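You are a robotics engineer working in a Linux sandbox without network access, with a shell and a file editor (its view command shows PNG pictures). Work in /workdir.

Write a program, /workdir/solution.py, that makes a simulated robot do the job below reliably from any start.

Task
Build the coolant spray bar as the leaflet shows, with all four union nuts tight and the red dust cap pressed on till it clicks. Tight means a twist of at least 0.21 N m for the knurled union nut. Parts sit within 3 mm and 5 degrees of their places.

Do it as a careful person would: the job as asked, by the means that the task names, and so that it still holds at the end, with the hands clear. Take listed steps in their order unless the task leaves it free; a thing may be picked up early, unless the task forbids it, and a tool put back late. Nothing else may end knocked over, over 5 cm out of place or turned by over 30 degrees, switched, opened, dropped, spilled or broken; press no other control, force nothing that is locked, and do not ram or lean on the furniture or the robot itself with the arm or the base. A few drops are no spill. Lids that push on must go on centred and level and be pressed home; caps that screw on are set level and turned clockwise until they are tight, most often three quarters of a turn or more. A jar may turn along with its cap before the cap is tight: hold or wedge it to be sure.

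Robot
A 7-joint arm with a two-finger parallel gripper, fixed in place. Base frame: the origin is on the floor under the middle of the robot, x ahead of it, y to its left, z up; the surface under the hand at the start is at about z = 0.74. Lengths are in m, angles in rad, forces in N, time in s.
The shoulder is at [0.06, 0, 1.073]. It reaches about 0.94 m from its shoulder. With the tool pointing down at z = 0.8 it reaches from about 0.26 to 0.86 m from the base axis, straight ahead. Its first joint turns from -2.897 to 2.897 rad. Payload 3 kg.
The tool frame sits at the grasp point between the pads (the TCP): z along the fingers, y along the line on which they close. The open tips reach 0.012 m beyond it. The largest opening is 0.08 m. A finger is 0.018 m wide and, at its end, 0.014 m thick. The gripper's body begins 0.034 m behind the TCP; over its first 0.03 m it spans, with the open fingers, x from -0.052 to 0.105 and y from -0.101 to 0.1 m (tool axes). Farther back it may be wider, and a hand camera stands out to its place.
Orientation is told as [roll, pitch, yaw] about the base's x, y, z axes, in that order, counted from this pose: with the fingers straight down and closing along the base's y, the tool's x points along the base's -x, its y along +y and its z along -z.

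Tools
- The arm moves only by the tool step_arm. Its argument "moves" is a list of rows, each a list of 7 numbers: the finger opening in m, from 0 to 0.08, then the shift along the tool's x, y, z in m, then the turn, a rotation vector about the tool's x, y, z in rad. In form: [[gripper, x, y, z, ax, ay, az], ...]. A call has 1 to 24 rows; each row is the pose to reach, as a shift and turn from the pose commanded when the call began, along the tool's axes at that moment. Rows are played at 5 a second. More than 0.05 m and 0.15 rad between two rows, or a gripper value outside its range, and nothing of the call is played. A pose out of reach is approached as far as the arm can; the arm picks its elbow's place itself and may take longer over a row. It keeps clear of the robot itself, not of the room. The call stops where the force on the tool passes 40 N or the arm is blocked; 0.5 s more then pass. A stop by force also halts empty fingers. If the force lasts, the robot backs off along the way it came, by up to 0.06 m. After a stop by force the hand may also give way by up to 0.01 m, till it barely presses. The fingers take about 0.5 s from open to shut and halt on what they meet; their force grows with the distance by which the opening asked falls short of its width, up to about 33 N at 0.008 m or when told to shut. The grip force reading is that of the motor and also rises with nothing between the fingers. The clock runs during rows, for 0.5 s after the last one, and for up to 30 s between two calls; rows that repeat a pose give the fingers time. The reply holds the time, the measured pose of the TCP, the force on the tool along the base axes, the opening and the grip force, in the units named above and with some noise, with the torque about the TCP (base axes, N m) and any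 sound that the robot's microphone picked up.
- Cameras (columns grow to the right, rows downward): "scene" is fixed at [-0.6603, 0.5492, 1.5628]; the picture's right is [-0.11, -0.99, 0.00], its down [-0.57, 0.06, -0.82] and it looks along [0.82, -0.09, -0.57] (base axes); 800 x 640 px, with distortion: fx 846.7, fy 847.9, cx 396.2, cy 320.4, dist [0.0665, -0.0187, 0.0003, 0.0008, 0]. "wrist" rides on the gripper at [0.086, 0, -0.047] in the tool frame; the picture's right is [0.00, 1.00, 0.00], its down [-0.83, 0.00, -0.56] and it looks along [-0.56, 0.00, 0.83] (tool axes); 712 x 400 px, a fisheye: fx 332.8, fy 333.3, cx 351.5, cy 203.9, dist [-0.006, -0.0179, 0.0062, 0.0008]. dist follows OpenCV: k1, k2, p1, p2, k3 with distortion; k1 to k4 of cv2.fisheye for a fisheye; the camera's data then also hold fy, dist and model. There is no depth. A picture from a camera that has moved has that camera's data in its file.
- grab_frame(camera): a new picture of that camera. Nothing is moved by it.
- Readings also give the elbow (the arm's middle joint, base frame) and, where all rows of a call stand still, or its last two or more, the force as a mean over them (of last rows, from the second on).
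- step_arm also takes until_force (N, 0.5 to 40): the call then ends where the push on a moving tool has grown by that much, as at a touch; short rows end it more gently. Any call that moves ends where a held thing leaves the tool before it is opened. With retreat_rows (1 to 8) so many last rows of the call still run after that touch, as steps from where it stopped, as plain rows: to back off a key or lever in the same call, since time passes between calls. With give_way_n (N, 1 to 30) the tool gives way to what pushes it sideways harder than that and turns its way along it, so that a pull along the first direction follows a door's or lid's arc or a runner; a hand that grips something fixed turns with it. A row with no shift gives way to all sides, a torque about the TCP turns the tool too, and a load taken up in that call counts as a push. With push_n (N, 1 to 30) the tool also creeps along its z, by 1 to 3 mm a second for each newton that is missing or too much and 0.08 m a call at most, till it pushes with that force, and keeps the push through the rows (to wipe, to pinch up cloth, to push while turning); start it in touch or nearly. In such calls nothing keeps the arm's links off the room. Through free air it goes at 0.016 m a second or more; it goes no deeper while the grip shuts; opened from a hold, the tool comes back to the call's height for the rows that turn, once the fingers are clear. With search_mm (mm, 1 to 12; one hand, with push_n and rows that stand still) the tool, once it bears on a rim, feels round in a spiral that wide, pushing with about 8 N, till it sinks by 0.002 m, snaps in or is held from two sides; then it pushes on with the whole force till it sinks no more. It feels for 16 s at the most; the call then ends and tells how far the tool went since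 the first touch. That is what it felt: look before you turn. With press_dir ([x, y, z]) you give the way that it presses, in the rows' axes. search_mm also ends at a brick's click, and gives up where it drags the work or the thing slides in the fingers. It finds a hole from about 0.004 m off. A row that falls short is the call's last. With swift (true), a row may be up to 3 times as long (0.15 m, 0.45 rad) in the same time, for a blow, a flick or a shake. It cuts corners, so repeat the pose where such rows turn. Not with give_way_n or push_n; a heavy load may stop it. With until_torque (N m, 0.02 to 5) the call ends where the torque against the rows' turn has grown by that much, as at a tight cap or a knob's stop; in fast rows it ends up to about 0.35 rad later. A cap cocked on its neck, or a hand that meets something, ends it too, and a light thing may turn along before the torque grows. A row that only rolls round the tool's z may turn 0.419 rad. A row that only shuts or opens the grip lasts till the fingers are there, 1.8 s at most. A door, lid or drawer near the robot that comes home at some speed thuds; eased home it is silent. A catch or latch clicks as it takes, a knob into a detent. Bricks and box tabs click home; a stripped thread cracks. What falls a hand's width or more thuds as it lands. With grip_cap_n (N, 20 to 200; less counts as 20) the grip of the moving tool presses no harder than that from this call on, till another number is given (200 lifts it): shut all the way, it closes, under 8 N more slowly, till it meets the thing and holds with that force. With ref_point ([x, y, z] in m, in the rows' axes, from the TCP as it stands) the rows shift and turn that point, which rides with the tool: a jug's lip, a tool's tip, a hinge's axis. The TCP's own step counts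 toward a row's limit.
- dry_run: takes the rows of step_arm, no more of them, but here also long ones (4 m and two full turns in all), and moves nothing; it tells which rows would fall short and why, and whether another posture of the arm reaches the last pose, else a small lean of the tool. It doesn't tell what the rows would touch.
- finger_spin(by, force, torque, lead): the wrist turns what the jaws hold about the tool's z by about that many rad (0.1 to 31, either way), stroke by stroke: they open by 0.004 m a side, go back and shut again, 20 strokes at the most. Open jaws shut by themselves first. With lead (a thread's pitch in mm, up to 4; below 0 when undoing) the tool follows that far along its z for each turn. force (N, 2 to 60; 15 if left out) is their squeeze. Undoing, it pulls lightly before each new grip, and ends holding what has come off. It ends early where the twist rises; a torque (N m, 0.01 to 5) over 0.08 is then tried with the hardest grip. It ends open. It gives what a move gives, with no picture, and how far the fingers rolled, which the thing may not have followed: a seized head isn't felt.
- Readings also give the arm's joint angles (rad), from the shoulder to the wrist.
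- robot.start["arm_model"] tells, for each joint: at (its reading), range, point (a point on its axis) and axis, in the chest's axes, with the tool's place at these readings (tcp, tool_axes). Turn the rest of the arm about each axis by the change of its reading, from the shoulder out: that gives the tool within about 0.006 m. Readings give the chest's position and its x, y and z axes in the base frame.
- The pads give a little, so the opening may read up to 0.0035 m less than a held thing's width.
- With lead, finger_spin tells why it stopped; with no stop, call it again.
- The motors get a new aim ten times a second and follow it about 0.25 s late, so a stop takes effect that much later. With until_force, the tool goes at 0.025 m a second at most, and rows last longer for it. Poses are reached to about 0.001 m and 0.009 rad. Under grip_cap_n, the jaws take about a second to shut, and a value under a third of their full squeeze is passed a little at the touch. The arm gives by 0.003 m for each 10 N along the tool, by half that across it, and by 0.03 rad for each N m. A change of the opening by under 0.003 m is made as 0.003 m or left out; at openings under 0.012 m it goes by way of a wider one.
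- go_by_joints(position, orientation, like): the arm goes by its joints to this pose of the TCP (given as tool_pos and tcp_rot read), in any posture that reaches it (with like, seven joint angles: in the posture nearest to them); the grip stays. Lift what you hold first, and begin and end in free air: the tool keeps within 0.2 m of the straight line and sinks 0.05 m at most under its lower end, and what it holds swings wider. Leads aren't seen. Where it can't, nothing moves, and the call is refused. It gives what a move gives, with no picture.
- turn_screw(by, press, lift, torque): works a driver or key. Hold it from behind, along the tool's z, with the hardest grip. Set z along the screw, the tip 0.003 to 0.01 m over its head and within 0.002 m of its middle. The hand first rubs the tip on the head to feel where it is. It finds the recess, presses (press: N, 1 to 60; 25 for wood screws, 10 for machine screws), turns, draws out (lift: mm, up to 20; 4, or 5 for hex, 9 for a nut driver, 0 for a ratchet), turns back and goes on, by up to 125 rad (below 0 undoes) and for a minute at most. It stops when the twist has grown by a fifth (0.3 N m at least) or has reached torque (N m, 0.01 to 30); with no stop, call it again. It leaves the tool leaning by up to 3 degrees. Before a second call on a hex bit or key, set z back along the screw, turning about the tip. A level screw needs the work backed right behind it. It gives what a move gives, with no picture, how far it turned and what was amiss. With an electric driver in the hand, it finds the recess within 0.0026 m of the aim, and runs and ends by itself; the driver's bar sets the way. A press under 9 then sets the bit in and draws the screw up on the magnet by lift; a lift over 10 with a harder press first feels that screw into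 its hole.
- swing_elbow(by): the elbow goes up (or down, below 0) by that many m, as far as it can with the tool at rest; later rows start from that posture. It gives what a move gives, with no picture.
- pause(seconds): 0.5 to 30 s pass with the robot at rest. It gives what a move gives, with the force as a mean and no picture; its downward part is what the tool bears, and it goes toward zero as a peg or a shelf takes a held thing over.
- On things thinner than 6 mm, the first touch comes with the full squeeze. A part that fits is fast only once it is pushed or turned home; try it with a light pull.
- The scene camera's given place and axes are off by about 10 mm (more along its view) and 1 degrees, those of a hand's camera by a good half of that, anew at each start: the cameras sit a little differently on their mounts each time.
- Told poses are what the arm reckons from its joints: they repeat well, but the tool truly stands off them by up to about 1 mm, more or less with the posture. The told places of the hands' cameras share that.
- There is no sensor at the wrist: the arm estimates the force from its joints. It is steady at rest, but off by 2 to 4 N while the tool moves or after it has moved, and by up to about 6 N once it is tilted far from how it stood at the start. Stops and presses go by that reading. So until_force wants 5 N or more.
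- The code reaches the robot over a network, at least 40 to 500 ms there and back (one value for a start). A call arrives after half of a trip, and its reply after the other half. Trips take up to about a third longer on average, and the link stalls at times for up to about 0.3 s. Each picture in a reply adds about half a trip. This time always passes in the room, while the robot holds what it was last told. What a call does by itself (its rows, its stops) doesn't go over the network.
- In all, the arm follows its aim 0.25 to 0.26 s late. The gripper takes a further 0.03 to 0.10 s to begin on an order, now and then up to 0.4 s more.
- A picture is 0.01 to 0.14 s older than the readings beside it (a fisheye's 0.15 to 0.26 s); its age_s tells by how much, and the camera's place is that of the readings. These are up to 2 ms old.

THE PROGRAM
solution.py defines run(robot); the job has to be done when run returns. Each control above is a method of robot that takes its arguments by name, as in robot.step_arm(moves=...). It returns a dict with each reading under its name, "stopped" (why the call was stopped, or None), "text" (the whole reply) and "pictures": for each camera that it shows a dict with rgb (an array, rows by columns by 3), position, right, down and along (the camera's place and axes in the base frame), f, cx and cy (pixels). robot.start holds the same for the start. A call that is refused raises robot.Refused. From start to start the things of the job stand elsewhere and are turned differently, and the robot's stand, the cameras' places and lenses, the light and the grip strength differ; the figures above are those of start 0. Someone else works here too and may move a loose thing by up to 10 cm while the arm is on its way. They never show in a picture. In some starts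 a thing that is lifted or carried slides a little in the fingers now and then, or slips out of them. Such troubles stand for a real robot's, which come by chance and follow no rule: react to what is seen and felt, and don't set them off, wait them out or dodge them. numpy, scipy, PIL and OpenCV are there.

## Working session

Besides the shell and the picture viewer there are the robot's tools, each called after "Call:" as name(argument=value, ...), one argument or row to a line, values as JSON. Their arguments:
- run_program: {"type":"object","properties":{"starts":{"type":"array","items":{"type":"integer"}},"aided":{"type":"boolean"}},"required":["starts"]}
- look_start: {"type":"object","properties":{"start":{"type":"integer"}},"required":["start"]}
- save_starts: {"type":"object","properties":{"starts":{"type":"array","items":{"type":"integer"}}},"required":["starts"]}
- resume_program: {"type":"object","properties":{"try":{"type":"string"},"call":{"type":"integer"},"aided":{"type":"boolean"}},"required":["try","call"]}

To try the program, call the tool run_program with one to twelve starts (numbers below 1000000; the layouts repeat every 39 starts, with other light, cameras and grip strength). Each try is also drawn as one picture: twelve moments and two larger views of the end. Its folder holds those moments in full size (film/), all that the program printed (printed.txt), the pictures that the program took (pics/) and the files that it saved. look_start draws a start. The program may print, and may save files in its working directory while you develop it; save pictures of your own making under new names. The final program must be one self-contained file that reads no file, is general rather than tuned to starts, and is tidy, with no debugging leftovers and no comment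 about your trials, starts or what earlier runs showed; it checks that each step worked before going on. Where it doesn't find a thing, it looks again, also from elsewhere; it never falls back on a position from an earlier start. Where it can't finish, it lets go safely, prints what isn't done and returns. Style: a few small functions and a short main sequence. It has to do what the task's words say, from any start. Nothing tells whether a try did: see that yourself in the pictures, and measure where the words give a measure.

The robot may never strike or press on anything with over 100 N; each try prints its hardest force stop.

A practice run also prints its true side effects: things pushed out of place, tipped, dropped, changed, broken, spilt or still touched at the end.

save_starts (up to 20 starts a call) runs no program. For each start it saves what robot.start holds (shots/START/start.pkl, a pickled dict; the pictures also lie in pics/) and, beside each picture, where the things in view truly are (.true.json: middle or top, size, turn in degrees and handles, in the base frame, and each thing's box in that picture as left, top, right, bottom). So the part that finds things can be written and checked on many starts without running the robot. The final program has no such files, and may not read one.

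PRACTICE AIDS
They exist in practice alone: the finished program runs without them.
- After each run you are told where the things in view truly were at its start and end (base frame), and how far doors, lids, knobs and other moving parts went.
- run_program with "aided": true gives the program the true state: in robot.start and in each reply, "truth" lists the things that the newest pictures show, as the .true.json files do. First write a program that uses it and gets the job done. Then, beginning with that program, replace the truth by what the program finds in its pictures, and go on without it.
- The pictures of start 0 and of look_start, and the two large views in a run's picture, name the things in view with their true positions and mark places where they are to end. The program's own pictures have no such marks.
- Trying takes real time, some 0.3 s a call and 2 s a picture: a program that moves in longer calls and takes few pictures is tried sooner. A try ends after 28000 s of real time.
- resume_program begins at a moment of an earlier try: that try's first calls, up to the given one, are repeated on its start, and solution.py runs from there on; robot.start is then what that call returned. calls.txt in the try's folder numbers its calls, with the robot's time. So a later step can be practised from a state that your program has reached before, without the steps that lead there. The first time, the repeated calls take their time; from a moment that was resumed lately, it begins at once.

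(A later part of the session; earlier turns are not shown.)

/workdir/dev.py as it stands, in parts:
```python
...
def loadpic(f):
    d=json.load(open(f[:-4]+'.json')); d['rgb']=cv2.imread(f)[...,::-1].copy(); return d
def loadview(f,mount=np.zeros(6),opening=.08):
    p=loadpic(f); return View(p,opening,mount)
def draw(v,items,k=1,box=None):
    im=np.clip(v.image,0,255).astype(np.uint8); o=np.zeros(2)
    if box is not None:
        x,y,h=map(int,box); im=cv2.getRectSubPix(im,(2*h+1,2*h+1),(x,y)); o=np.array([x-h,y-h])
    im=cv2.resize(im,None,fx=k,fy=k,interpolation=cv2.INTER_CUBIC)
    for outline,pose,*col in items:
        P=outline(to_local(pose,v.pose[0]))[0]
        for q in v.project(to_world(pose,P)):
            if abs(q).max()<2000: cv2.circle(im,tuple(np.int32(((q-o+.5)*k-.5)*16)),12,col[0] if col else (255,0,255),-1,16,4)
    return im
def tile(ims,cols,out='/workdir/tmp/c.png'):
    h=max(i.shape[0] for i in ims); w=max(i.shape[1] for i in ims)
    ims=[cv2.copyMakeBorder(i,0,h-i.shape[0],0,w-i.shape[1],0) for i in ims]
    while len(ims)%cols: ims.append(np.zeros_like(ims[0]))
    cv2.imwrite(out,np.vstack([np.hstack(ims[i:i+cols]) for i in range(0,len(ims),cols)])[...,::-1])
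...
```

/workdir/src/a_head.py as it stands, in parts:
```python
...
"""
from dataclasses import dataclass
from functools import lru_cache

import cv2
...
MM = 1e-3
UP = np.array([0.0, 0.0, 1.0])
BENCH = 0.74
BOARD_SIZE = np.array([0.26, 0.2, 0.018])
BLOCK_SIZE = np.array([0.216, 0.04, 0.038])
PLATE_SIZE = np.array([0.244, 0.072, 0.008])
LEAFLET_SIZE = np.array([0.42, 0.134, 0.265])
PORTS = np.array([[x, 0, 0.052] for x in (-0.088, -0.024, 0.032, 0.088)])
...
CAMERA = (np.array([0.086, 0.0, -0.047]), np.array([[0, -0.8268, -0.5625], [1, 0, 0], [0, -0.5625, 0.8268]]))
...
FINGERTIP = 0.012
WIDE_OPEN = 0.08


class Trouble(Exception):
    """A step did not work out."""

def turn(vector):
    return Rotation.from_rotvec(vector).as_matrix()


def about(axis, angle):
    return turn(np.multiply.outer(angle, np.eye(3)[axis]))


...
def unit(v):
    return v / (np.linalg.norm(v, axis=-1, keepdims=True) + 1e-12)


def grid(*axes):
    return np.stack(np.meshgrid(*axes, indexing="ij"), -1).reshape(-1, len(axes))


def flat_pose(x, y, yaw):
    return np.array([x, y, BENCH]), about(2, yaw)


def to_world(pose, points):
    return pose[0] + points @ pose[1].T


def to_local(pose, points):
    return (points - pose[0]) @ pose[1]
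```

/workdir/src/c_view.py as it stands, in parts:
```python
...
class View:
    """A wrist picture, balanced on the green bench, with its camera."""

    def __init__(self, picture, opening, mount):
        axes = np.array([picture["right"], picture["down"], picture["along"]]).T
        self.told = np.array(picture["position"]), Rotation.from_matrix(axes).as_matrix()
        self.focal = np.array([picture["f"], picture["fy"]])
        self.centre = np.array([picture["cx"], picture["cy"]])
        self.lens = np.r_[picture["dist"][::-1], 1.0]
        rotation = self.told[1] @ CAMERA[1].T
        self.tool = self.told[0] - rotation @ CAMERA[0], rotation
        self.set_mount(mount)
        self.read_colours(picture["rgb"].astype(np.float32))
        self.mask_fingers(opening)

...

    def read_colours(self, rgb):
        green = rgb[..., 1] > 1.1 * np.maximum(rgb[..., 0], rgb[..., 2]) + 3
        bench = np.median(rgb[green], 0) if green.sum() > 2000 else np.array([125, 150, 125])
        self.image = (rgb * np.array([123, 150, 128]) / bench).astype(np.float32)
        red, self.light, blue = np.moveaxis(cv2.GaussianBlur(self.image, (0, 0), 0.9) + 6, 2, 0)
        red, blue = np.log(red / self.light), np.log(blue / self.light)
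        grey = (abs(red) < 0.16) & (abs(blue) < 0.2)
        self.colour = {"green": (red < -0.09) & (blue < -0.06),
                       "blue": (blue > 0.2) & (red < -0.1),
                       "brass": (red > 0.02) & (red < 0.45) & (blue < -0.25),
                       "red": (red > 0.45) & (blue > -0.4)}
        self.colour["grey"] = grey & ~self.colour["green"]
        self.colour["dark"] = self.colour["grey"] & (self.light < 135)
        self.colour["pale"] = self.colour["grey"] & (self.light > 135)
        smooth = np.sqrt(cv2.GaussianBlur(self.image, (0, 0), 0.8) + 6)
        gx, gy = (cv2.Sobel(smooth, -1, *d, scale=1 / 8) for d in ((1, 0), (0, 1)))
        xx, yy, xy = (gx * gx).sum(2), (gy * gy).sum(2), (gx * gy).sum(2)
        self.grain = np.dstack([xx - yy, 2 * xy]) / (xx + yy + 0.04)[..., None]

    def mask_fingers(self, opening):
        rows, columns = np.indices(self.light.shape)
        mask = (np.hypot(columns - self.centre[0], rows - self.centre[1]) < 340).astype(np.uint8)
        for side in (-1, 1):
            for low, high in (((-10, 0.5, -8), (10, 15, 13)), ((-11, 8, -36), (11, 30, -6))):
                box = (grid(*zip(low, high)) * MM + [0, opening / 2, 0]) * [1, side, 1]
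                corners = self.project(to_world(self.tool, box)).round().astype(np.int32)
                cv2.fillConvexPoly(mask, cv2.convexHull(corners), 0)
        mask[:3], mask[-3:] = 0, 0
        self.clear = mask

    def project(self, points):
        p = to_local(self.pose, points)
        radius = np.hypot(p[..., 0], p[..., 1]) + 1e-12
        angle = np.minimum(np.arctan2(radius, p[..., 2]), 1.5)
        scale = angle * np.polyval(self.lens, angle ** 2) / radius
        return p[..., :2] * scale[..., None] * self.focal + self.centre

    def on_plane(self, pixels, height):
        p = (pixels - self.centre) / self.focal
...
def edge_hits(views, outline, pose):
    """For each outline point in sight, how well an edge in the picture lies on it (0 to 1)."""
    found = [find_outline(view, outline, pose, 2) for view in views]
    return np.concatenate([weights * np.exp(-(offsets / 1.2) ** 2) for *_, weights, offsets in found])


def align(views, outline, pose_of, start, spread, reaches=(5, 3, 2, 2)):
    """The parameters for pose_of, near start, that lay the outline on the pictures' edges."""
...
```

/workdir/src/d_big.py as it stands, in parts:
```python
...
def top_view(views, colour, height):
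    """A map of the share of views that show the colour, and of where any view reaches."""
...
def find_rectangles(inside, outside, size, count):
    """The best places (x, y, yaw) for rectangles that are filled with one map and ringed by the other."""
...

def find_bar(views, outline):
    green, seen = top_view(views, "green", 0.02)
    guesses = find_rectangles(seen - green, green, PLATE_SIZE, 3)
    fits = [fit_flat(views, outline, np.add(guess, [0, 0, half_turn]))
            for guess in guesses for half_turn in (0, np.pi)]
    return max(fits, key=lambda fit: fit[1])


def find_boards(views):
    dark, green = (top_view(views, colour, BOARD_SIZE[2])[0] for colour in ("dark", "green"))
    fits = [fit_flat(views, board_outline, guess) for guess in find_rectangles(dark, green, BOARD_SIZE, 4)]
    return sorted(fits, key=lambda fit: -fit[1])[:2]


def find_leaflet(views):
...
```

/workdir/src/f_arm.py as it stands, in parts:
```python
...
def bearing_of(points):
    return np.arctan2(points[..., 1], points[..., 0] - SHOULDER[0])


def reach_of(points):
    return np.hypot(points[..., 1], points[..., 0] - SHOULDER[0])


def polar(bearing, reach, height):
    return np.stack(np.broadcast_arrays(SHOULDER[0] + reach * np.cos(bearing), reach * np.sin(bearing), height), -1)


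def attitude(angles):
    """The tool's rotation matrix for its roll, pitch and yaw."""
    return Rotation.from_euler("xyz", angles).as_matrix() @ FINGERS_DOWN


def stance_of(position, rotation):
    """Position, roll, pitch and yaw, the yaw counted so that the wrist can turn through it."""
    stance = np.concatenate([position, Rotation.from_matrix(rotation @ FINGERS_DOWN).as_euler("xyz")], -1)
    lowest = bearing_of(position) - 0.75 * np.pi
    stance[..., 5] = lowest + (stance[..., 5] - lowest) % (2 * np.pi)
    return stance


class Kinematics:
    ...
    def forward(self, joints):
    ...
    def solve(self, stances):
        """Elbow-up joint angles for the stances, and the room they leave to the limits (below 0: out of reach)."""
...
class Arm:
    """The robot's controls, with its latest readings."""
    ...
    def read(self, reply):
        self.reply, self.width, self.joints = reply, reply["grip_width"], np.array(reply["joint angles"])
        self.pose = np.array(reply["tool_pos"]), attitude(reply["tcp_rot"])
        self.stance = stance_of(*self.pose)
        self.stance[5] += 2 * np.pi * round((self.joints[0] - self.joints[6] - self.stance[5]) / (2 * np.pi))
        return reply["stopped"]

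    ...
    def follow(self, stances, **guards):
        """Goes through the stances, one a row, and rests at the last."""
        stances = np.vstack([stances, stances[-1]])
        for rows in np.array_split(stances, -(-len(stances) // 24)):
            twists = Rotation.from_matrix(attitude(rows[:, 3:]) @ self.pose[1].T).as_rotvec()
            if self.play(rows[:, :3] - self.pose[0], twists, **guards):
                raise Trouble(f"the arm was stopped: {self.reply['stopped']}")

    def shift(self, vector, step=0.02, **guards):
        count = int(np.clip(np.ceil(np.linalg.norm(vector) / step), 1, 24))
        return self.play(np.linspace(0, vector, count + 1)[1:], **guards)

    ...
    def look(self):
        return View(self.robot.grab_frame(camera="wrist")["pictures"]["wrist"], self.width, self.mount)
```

View /workdir/tmp/c.png

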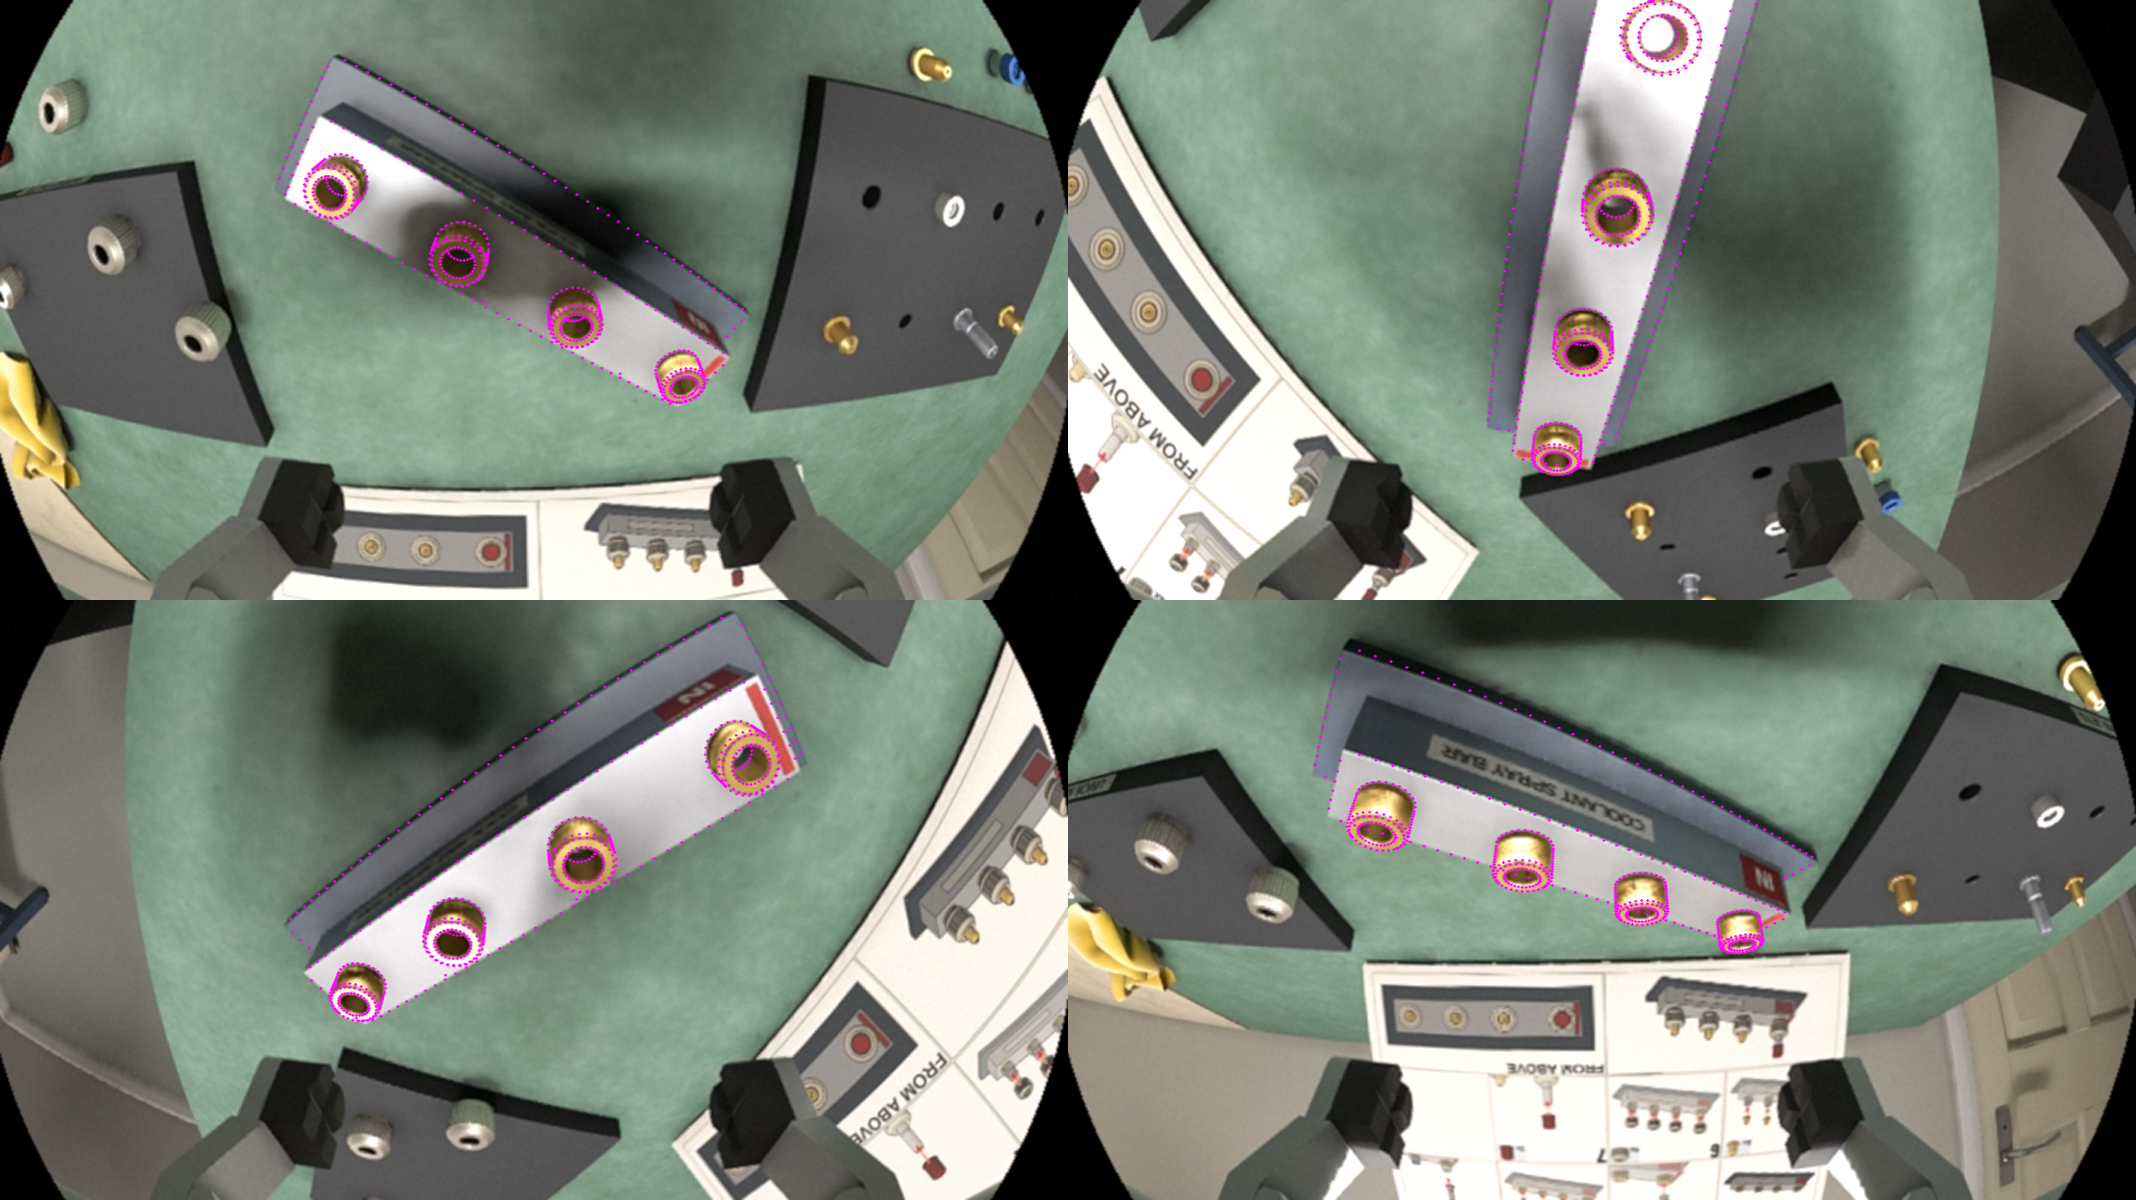

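```bash
cd /workdir
python3 - <<'E'
s=open('/workdir/src/c_view.py').read()
a=s.index('    def __init__(self, picture, opening, mount):'); b=s.index('    def read_colours')
s=s[:a]+'''    def __init__(self, picture, tool, opening, mount):
        self.focal = np.array([picture["f"], picture["fy"]])
        self.centre = np.array([picture["cx"], picture["cy"]])
        self.lens = np.r_[picture["dist"][::-1], 1.0]
        self.tool = tool
        self.set_mount(mount)
        self.read_colours(picture["rgb"].astype(np.float32))
        self.mask_fingers(opening)

    def set_mount(self, mount):
        self.pose = compose(compose(self.tool, CAMERA), (mount[:3], turn(mount[3:])))

'''+s[b:]
a=s.index('    def mask_fingers'); b=s.index('    def project')
s=s[:a]+'''    def mask_fingers(self, opening):
        rows, columns = np.indices(self.light.shape)
        self.clear = np.uint8(np.hypot(columns - self.centre[0], rows - self.centre[1]) < 340)
        self.clear[:3], self.clear[-3:] = 0, 0
        boxes = [(grid(*zip(low, high)) * MM + [0, opening / 2, 0]) * [1, side, 1]
                 for low, high in FINGER for side in (-1, 1)]
        self.clear = self.without([to_world(self.tool, box) for box in boxes]).clear

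    def without(self, clouds):
        """The same view, blind where these clouds of points stand."""
        view = copy(self)
        view.clear = self.clear.copy()
        for points in clouds:
            hull = cv2.convexHull(np.int32(self.project(points).round()))
            cv2.fillConvexPoly(view.clear, hull, 0)
            cv2.polylines(view.clear, [hull], True, 0, 5)
        return view

'''+s[b:]
open('/workdir/src/c_view.py','w').write(s)
s=open('/workdir/src/a_head.py').read()
s=s.replace('from dataclasses import dataclass\nfrom functools import lru_cache\n','from copy import copy\nfrom dataclasses import dataclass\nfrom functools import lru_cache\n')
s=s.replace('WIDE_OPEN = 0.08\n','''WIDE_OPEN = 0.08
# Boxes (lowest and highest corner, mm) in the tool frame; a finger's y counts from its pad.
FINGER = [((-9, 0, -6), (9, 14, 12)), ((-10, 8, -34), (10, 28, -8))]
HAND = [((-33, -101, -74), (33, 101, -36)), ((33, -40, -95), (103, 40, -45)), ((-92, -45, -150), (45, 45, -106))]
''')
s+='''

def compose(outer, inner):
    return to_world(outer, inner[0]), outer[1] @ inner[1]


def relative(outer, pose):
    return to_local(outer, pose[0]), outer[1].T @ pose[1]
'''
open('/workdir/src/a_head.py','w').write(s)
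s=open('/workdir/src/f_arm.py').read()
s=s.replace('["wrist"], self.width, self.mount)','["wrist"], self.pose, self.width, self.mount)')
open('/workdir/src/f_arm.py','w').write(s)
s=open('/workdir/dev.py').read()
a=s.index('def loadview'); b=s.index('def draw')
s=s[:a]+'''def toolof(p):
    R=Rotation.from_matrix(np.array([p['right'],p['down'],p['along']]).T@CAMERA[1].T).as_matrix(); return np.array(p['position'])-R@CAMERA[0],R
def loadview(f,mount=np.zeros(6),opening=.08):
    p=loadpic(f); return View(p,toolof(p),opening,mount)
def loadrun(d,mount=None,tags=None):
    """views logged by devhook"""
    L=[json.loads(l) for l in open(d+'/views.jsonl')]; F=sorted(glob.glob(d+'/pics/*_wrist.png'),key=lambda f:int(os.path.basename(f).split('_')[0]))[1:]
    if mount is None: mount=np.array(L[-1]['mount'])
    out=[]
    for l,f in zip(L,F):
        if tags and l['tag'] not in tags: continue
        v=View(loadpic(f),(np.array(l['p']),np.array(l['R'])),l['w'],mount); v.tag=l['tag']; v.file=f; v.truth=l.get('truth'); out.append(v)
    return out
'''+s[b:]
open('/workdir/dev.py','w').write(s)
E
cat > src/g_plan.py <<'E'

# ---------------------------------------------------------------- keeping clear

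def box_skin(low, high, spacing):
    counts = np.ceil(np.subtract(high, low) / spacing).astype(int) + 1
    points = grid(*map(np.linspace, low, high, counts))
    return points[((points == low) | (points == high)).any(1)] * MM


FINGER_SKIN = np.vstack([box_skin(*FINGER[0], 5), box_skin(*FINGER[1], 10)])
HAND_SKIN = np.vstack([box_skin(*box, spacing) for box, spacing in zip(HAND, (11, 12, 25))])


def distance_to(points, pose, size):
    """Signed distances to a box (three sizes) or a cylinder (two sizes) that stands at the pose."""
    x, y, z = np.moveaxis(to_local([np.float32(a) for a in pose], points), -1, 0)
    sides = [np.hypot(x, y)] if len(size) == 2 else [x, y]
    beyond = [abs(a) - float(extent) / 2 for a, extent in zip([*sides, z - float(size[-1]) / 2], size)]
    return np.sqrt(sum(np.maximum(a, 0) ** 2 for a in beyond)) + np.minimum(np.max(beyond, 0), 0)


class Bench:
    """What is known to stand on the bench."""

    def __init__(self):
        self.bar, self.leaflet, self.boards = None, None, []
        self.loose, self.stacks = [], [[] for _ in PORTS]

    def solids(self, skip=()):
        lean = about(0, -np.arctan2(*LEAFLET_SIZE[1:]))
        slab = compose(self.leaflet, (lean @ [0, 0.05, -0.05], lean))
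        solids = [(slab, [LEAFLET_SIZE[0] + 0.01, 0.11, np.hypot(*LEAFLET_SIZE[1:]) + 0.06])]
        solids += [(board, BOARD_SIZE) for board in self.boards]
        if "bar" not in skip:
            solids += [(self.bar, PLATE_SIZE), (self.bar, BLOCK_SIZE)]
            solids += [(compose(self.bar, (port * [1, 1, 0], np.eye(3))), [0.022, port[2]]) for port in PORTS]
        parts = self.loose + [part for stack in self.stacks for part in stack]
        return solids + [(part.pose, part.size) for part in parts if part not in skip]

    def gaps(self, points, skip=(), within=0.03):
        """The distance from each point to the nearest thing, up to a limit."""
        points = np.float32(points)
        gaps = np.minimum(points[..., 2] - BENCH, within)
        for pose, size in self.solids(skip):
            middle = np.float32(to_world(pose, UP * size[-1] / 2))
            near = np.square(points - middle).sum(-1) < (np.linalg.norm(size) / 2 + within) ** 2
            gaps[near] = np.minimum(gaps[near], distance_to(points[near], pose, size))
        return gaps


def room_for(arm, bench, stances, opening, skip=(), load=np.zeros((0, 3))):
    """For each stance, how far the hand and its load stay from things, and the joints from their limits."""
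    joints, joint_room = arm.kinematics.solve(stances)
    gap, fine = np.full(len(stances), -1.0), joint_room > 0.15
    if fine.any():
        fingers = [(FINGER_SKIN + [0, opening / 2, 0]) * [1, side, 1] for side in (-1, 1)]
        skin = np.vstack([*fingers, HAND_SKIN, load])
        points = stances[fine, None, :3] + skin @ attitude(stances[fine, 3:]).swapaxes(1, 2)
        links = arm.kinematics.forward(joints[fine])[2]
        forearm = np.linspace(links[:, 3], links[:, 5], 6, axis=1)
        gap[fine] = np.minimum(bench.gaps(points, skip).min(1), bench.gaps(forearm, within=0.12).min(1) - 0.085)
    return gap, joint_room


def rows_through(corners):
    rows = []
    for a, b in zip(corners, corners[1:]):
        count = max(np.linalg.norm((b - a)[:3]) / 0.035, np.linalg.norm((b - a)[3:]) / 0.12)
        rows += list(np.linspace(a, b, int(np.ceil(count)) + 1)[1:])
    return np.array(rows or corners[-1:])


def routes(start, end):
    """Ways between two stances: low and straight ones first, then higher ones nearer to the robot."""
    detours = sorted(grid([0, 0.02, 0.04, 0.07, 0.12, 0.2], [0, 0.05, 0.1, 0.18]), key=lambda d: 2 * d[0] + d[1])
    for rise, inward in detours:
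        tops = np.array([start, start, end, end])
        tops[:, 2] = max(start[2], end[2]) + rise
        tops[1:3, :3] = polar(bearing_of(tops), np.maximum(reach_of(tops) - inward, 0.35), tops[:, 2])[1:3]
        yield rows_through([start, *tops, end])


def travel(arm, bench, goal, load=np.zeros((0, 3))):
    """Moves to the goal stance on the first route that is clear."""
    ends = room_for(arm, bench, np.array([arm.stance, goal]), arm.opening, load=load)[0]
    needed = np.clip(ends.min() - MM, 0, 0.012)
    for rows in routes(arm.stance, goal):
        if room_for(arm, bench, rows, arm.opening, load=load)[0].min() >= needed:
            return arm.follow(rows)
    raise Trouble("there is no clear way")


def vantage(arm, bench, point, distance, seen_from=(), pitches=(-0.3, 0, 0.3)):
    """A stance that aims the camera at the point, from a side that the earlier views do not cover."""
    angles = grid([0], pitches, np.linspace(-np.pi, np.pi, 18, endpoint=False))
    rotations = attitude(angles)
    sights = rotations @ CAMERA[1][:, 2]
    for distance in distance * np.array([1, 1.3, 1.7, 2.2]):
        stances = stance_of(point - distance * sights - rotations @ CAMERA[0], rotations)
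        gap, joint_room = room_for(arm, bench, stances, arm.opening)
        likeness = np.max([sights @ unit(point - view.pose[0]) for view in seen_from] or [0 * gap], 0)
        cost = 4 * np.maximum(likeness, 0.5) + 0.1 * abs(stances[:, 3:] - arm.stance[3:]).sum(1) + 0.3 * abs(angles[:, 1])
        fine = (gap > 0.015) & (joint_room > 0.3)
        if fine.any():
            return stances[fine][cost[fine].argmin()]
    raise Trouble("there is no place to look from")


def look_at(arm, bench, point, distance, seen_from=(), **options):
    travel(arm, bench, vantage(arm, bench, point, distance, seen_from, **options))
    return arm.look()
E
cat > src/h_survey.py <<'E'

# ---------------------------------------------------------------- looking round

def pan(arm, bearings, reach=0.46, height=1.1):
    """Pictures from high above the near side of the bench."""
    views = []
    for bearing in sorted(bearings, reverse=bool(bearing_of(arm.stance) > np.mean(bearings))):
        goal, lifted = np.r_[polar(bearing, reach, height), 0, 0, bearing], arm.stance.copy()
        lifted[2] = height
        arm.follow(rows_through([arm.stance, lifted, goal]))
        views.append(arm.look())
    return views


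def calibrate(arm, bench, views):
    """Finds how the camera sits on the hand, together with the bar's place."""
    def pose_of(x):
        for view in views:
            view.set_mount(x[4:])
        return np.array([x[0], x[1], BENCH + x[3]]), about(2, x[2])

    start = np.r_[place_of(bench.bar), 0, arm.mount]
    spread = [0.02, 0.02, 0.1, MM] + [0.005] * 3 + [0.012] * 3
    x = align(views, bar_outline, pose_of, start, spread, (16, 12, 8, 5, 3, 2, 2))
    arm.mount, bench.bar = x[4:], pose_of(x)
    hits = edge_hits(views, bar_outline, bench.bar)
    return hits.mean()
E
python3 - <<'E'
s=open('/workdir/src/a_head.py').read()
s=s.replace('def to_world(pose','def place_of(pose):\n    return np.r_[pose[0][:2], np.arctan2(pose[1][1, 0], pose[1][0, 0])]\n\n\ndef to_world(pose')
open('/workdir/src/a_head.py','w').write(s)
E
cat > devhook.py <<'E'

# ===== dev hook =====
import json as _json, time as _time
np.set_printoptions(precision=4,suppress=True,linewidth=200)
_LOG=open('log.txt','w'); _VJ=open('views.jsonl','w'); TAG=['']; _T0=_time.time()
def log(*x): print('%5.0f'%(_time.time()-_T0),*x,file=_LOG,flush=True)
_look=Arm.look
def _look2(self):
    r=self.robot.grab_frame(camera="wrist"); self.truth=r.get('truth')
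    _VJ.write(_json.dumps(dict(tag=TAG[0],p=self.pose[0].tolist(),R=self.pose[1].tolist(),w=self.width,mount=list(self.mount),truth=r.get('truth')))+'\n'); _VJ.flush()
    return View(r["pictures"]["wrist"], self.pose, self.width, self.mount)
Arm.look=_look2
_follow=Arm.follow
def _follow2(self,stances,**kw):
    _follow(self,stances,**kw)
    q,room=self.kinematics.solve(stances[-1:]); e=(self.pose[0]-stances[-1,:3])*1e3
    if abs(q[0]-self.joints).max()>.35 or abs(e).max()>1.5: log('  posture',len(stances),stances[-1].round(2),'err',e.round(1),'q',self.joints.round(2),'plan',q[0].round(2))
Arm.follow=_follow2
E
cat > build.sh <<'E'
#!/bin/bash
# build.sh [dev files...] : solution.py = src + given dev files
cd /workdir; cat src/*.py "$@" > solution.py; python3 -c "import ast;ast.parse(open('solution.py').read())" && wc -l solution.py
E
chmod +x build.sh
cat > tmp/x1.py <<'E'
def run(robot):
    import traceback
    try: run2(robot)
    except Exception: print(traceback.format_exc()[-900:])
def run2(robot):
    arm=Arm(robot); bench=Bench(); T=robot.start['truth']
    B=[t for t in T if t['name']=='spray bar body'][0]; b=bearing_of(np.array(B['centre']))
    TAG[0]='pan'; V=pan(arm,b+np.radians([-40,-20,0,20,40]))
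    place,q=find_bar(V,bar_outline); bench.bar=flat_pose(*place); log('bar',place,q,B['centre'],np.radians(B['yaw']))
    F=find_boards(V); bench.boards=[flat_pose(*f[0]) for f in F]; log('boards',F)
    l=find_leaflet(V); bench.leaflet=flat_pose(*l[0]); log('leaflet',l)
    if q<.3 or l[1]<.3 or F[1][1]<.3: return
    TAG[0]='cal'; C=[]
    for i in range(6): C.append(look_at(arm,bench,bench.bar[0]+UP*.04,.16,C,pitches=[(0,),(-.45,),(0,),(.45,),(-.45,),(0.45,)][i]))
    log('cal',calibrate(arm,bench,C),arm.mount*1e3,bench.bar[0])
    TAG[0]='mid'
    for db in np.radians([-36,-18,0,18,36]):
        look_at(arm,bench,polar(b+db,reach_of(bench.bar[0])+.03,BENCH),.33,pitches=(0.15,))
    P=[t for t in T if t['size'][0]<.05]; P.sort(key=lambda t:-bearing_of(np.array(t['centre'])))
    for i,t in enumerate(P):
        TAG[0]='p%d'%i; C=[]
        for k in range(2): C.append(look_at(arm,bench,np.array(t['centre']),.15,C))
    log('done',arm.reply['time_s'])
E
./build.sh devhook.py tmp/x1.py
```

```text
665 solution.py
```

Call:
run_program(
  starts=[11,18],
  aided=true,
)

```text
start 11: the program ran to its end; ended at 12 s after 10 calls; force stops 0; side effects: none; picture: runs/011_start11/film.png
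truly, at the start (base frame, m): spray bar body middle [0.592, 0.452, 0.766], turned 18.0 degrees; white check valve middle [0.385, 0.626, 0.756], turned -107.0 degrees; steel hose tail middle [0.4, 0.725, 0.776], turned 130.0 degrees; blue strainer middle [0.391, 0.512, 0.748], turned 128.0 degrees; brass spray jet middle [0.284, 0.793, 0.747], turned 33.0 degrees; blue strainer middle [0.222, 0.69, 0.751], turned 128.0 degrees; brass spray jet middle [0.24, 0.64, 0.752], turned -18.0 degrees; blue strainer middle [0.315, 0.571, 0.751], turned -171.0 degrees; brass spray jet middle [0.284, 0.618, 0.752], turned 81.0 degrees; knurled union nut middle [0.629, 0.297, 0.755], turned -120.0 degrees; knurled union nut middle [0.903, 0.239, 0.769], turned 97.0 degrees; knurled union nut middle [0.751, 0.389, 0.769], turned -40.0 degrees; knurled union nut middle [0.761, 0.132, 0.751], turned -39.0 degrees; red dust cap middle [0.81, 0.338, 0.767], turned -124.0 degrees
truly, at the end (base frame, m): spray bar body middle [0.592, 0.452, 0.766], turned 18.0 degrees; white check valve middle [0.385, 0.626, 0.756], turned -107.0 degrees; steel hose tail middle [0.4, 0.725, 0.776], turned 130.0 degrees; blue strainer middle [0.391, 0.512, 0.748], turned 128.0 degrees; brass spray jet middle [0.284, 0.793, 0.747], turned 33.0 degrees; blue strainer middle [0.222, 0.69, 0.751], turned 128.0 degrees; brass spray jet middle [0.24, 0.64, 0.752], turned -18.0 degrees; blue strainer middle [0.315, 0.571, 0.751], turned -171.0 degrees; brass spray jet middle [0.284, 0.618, 0.752], turned 81.0 degrees; knurled union nut middle [0.629, 0.297, 0.755], turned -120.0 degrees; knurled union nut middle [0.903, 0.239, 0.769], turned 97.0 degrees; knurled union nut middle [0.751, 0.389, 0.769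], turned -40.0 degrees; knurled union nut middle [0.761, 0.132, 0.751], turned -39.0 degrees; red dust cap middle [0.81, 0.338, 0.767], turned -124.0 degrees

start 18: the program ran to its end; ended at 17 s after 10 calls; force stops 0; side effects: none; picture: runs/011_start18/film.png
truly, at the start (base frame, m): spray bar body middle [0.511, 0.443, 0.766], turned 50.0 degrees; white check valve middle [0.271, 0.471, 0.751], turned 145.0 degrees; steel hose tail middle [0.337, 0.482, 0.761], turned -15.0 degrees; blue strainer middle [0.215, 0.564, 0.751], turned -33.0 degrees; brass spray jet middle [0.314, 0.454, 0.752], turned -51.0 degrees; blue strainer middle [0.14, 0.709, 0.748], turned 173.0 degrees; brass spray jet middle [0.223, 0.527, 0.747], turned 128.0 degrees; blue strainer middle [0.166, 0.596, 0.748], turned 124.0 degrees; brass spray jet middle [0.251, 0.732, 0.767], turned -91.0 degrees; knurled union nut middle [0.526, 0.217, 0.769], turned -22.0 degrees; knurled union nut middle [0.582, 0.105, 0.751], turned 170.0 degrees; knurled union nut middle [0.508, 0.331, 0.751], turned 45.0 degrees; knurled union nut middle [0.758, 0.2, 0.769], turned 0.0 degrees; red dust cap middle [0.733, 0.261, 0.767], turned -117.0 degrees
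truly, at the end (base frame, m): spray bar body middle [0.511, 0.443, 0.766], turned 50.0 degrees; white check valve middle [0.271, 0.471, 0.751], turned 145.0 degrees; steel hose tail middle [0.337, 0.482, 0.761], turned -15.0 degrees; blue strainer middle [0.215, 0.564, 0.751], turned -33.0 degrees; brass spray jet middle [0.314, 0.454, 0.752], turned -51.0 degrees; blue strainer middle [0.14, 0.709, 0.748], turned 173.0 degrees; brass spray jet middle [0.223, 0.527, 0.747], turned 128.0 degrees; blue strainer middle [0.166, 0.596, 0.748], turned 124.0 degrees; brass spray jet middle [0.251, 0.732, 0.767], turned -91.0 degrees; knurled union nut middle [0.526, 0.217, 0.769], turned -22.0 degrees; knurled union nut middle [0.582, 0.105, 0.751], turned 170.0 degrees; knurled union nut middle [0.508, 0.331, 0.751], turned 45.0 degrees; knurled union nut middle [0.758, 0.2, 0.769], turned 0.0 degrees; red dust cap middle [0.733, 0.261, 0.767], turned -117.0 degrees; black parts board middle [0.655, 0.236, 0.749], turned -20.0 degrees
```

```bash
cd /workdir; cat runs/011_start*/log.txt; cat > tmp/t3.py <<'E'
import sys; sys.path.insert(0,'/workdir')
from dev import *
ims=[]
for d in sys.argv[1:]:
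    V=loadrun(d,np.zeros(6),['pan'])
    b,q=find_bar(V,bar_outline); B=find_boards(V); l,ql=find_leaflet(V)
    for v in V[::2]: ims.append(draw(v,[(bar_outline,flat_pose(*b)),(leaflet_outline,flat_pose(*l),(255,0,0))]+[(board_outline,flat_pose(*x[0]),(255,255,0)) for x in B]))
tile(ims,3)
E
python3 tmp/t3.py runs/011_start11 runs/011_start18
```

```text
    1   posture 11 [0.52 0.   1.1  0.   0.   0.01] err [ 0.3 -0.9 -0.2] q [ 0.36 -0.3  -0.33  2.3  -0.1   1.13  0.08] plan [ 0.01 -0.29 -0.    2.31 -0.    1.12 -0.  ]
    4   posture 6 [0.49 0.16 1.1  0.   0.   0.36] err [-0.5  1.6 -0.2] q [ 0.56 -0.29 -0.19  2.31 -0.06  1.12  0.05] plan [ 0.36 -0.29 -0.    2.31 -0.    1.12 -0.  ]
   15 bar [0.5882 0.4499 3.4826] 0.28324914681322677 [0.592, 0.452, 0.766] 0.3141592653589793
   16 boards [(array([0.3953, 0.6773, 2.3532]), np.float64(0.5853503507699497)), (array([0.7926, 0.2811, 2.6105]), np.float64(0.4936068300571098))]
   18 leaflet (array([0.7731, 0.608 , 5.204 ]), np.float64(0.551215353165124))
    7   posture 6 [0.39 0.32 1.1  0.   0.   0.78] err [-0.2  0.7 -0.8] q [ 1.26 -0.32 -0.45  2.3  -0.14  1.13  0.11] plan [ 0.78 -0.29  0.    2.3   0.    1.12  0.  ]
   10   posture 6 [0.48 0.19 1.1  0.   0.   0.43] err [-1.1 -0.8  0.1] q [ 1.08 -0.36 -0.6   2.31 -0.22  1.14  0.18] plan [ 0.43 -0.29  0.    2.3   0.    1.12  0.  ]
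   13   posture 6 [0.52 0.04 1.1  0.   0.   0.08] err [0.1 0.9 0.7] q [ 0.92 -0.4  -0.76  2.29 -0.3   1.16  0.24] plan [ 0.08 -0.29  0.    2.3   0.    1.12  0.  ]
   17 bar [0.5106 0.447  0.894 ] 0.23062594636956732 [0.511, 0.443, 0.766] 0.8726646259971648
   19 boards [(array([0.2922, 0.6414, 2.354 ]), np.float64(0.527773689681336)), (array([0.6546, 0.2397, 2.7835]), np.float64(0.40730520907709494))]
   20 leaflet (array([0.7402, 0.5087, 5.7687]), np.float64(0.5321104422349595))
```

View /workdir/tmp/c.png

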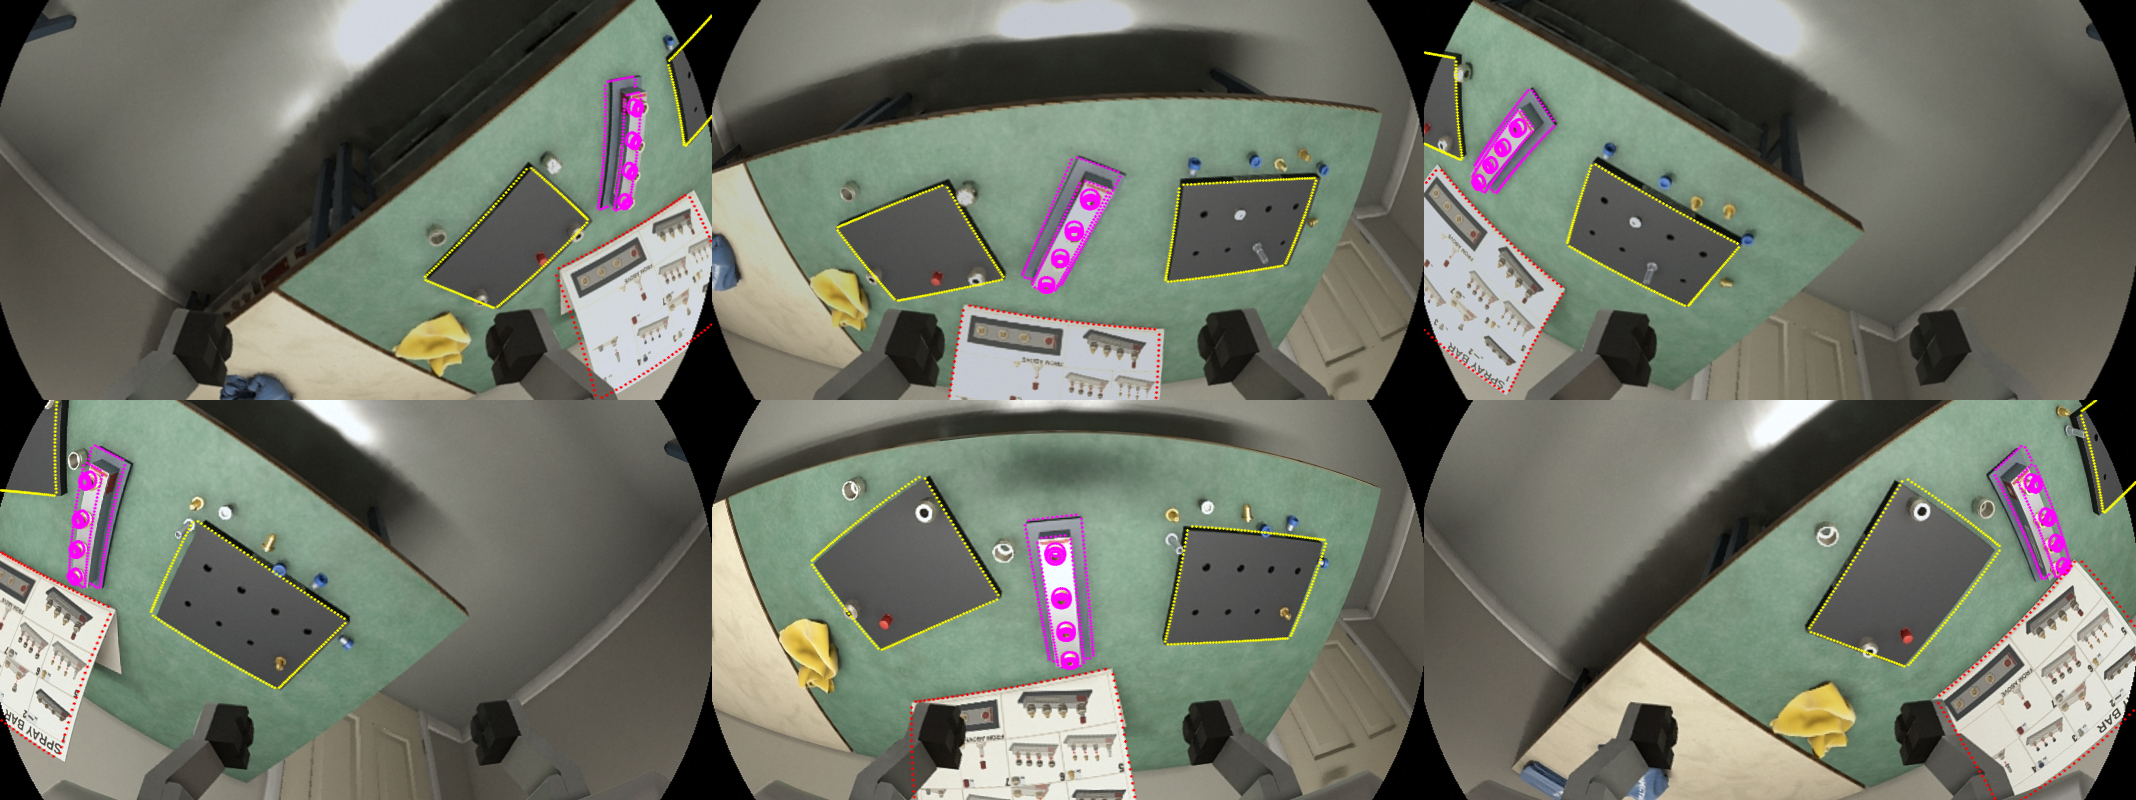

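```bash
cd /workdir; python3 - <<'E'
s=open('/workdir/src/d_big.py').read()
a=s.index('def find_bar'); b=s.index('def find_boards')
s=s[:a]+'''def calibrate(views, guesses, mount):
    """Fits the bar together with the camera's mount on the hand; gives the bar's pose, the mount and the fit."""
    def pose_of(x):
        for view in views:
            view.set_mount(x[4:])
        return np.array([x[0], x[1], BENCH + x[3]]), about(2, x[2])

    spread = [0.02, 0.02, 0.1, MM] + [0.005] * 3 + [0.012] * 3
    fits = [align(views, bar_outline, pose_of, np.r_[guess, 0, mount], spread, (14, 10, 7, 5, 3, 2, 2))
            for guess in guesses]
    merits = [edge_hits(views, bar_outline, pose_of(x)).mean() for x in fits]
    best = fits[np.nanargmax(merits + [-1]) % len(fits)]
    return pose_of(best), best[4:], np.nanmax(merits + [0])


def bar_guesses(views):
    green, seen = top_view(views, "green", 0.02)
    return find_rectangles(seen - green, green, PLATE_SIZE, 3)


def both_ways(place):
    return [place, np.add(place, [0, 0, np.pi])]


'''+s[b:]
open('/workdir/src/d_big.py','w').write(s)
s=open('/workdir/src/h_survey.py').read()
s=s[:s.index('def calibrate')].rstrip()+'\n'
open('/workdir/src/h_survey.py','w').write(s)
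s=open('/workdir/src/g_plan.py').read()
s=s.replace('''            return arm.follow(rows)
''','''            arm.follow(rows)
            return arm.lift_elbow()
''')
open('/workdir/src/g_plan.py','w').write(s)
s=open('/workdir/src/f_arm.py').read()
s=s.replace('''    def shift(self''','''    def lift_elbow(self):
        if abs(self.joints[2]) > 0.3:
            self.read(self.robot.swing_elbow(by=0.3))

    def shift(self''')
open('/workdir/src/f_arm.py','w').write(s)
s=open('/workdir/tmp/x1.py').read()
s=s.replace("place,q=find_bar(V,bar_outline); bench.bar=flat_pose(*place); log('bar',place,q,B['centre'],np.radians(B['yaw']))","bench.bar,arm.mount,q=calibrate(V,sum(map(both_ways,bar_guesses(V)),[]),arm.mount); log('bar',place_of(bench.bar),q,arm.mount*1e3,B['centre'],np.radians(B['yaw']))")
s=s.replace("log('cal',calibrate(arm,bench,C),arm.mount*1e3,bench.bar[0])","bench.bar,arm.mount,q=calibrate(C,both_ways(place_of(bench.bar)),arm.mount); log('cal',q,arm.mount*1e3,place_of(bench.bar),bench.bar[0])")
s=s.replace("if q<.3 or","if q<.2 or")
open('/workdir/tmp/x1.py','w').write(s)
open('/workdir/devhook.py','a').write('''_le=Arm.lift_elbow
def _le2(self):
    q=self.joints.copy(); p=self.pose[0].copy(); t=self.reply['time_s']; _le(self)
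    if (q!=self.joints).any(): log('  elbow',q.round(2),self.joints.round(2),((self.pose[0]-p)*1e3).round(1),round(self.reply['time_s']-t,1))
Arm.lift_elbow=_le2
''')
E
./build.sh devhook.py tmp/x1.py
```

```text
676 solution.py
```

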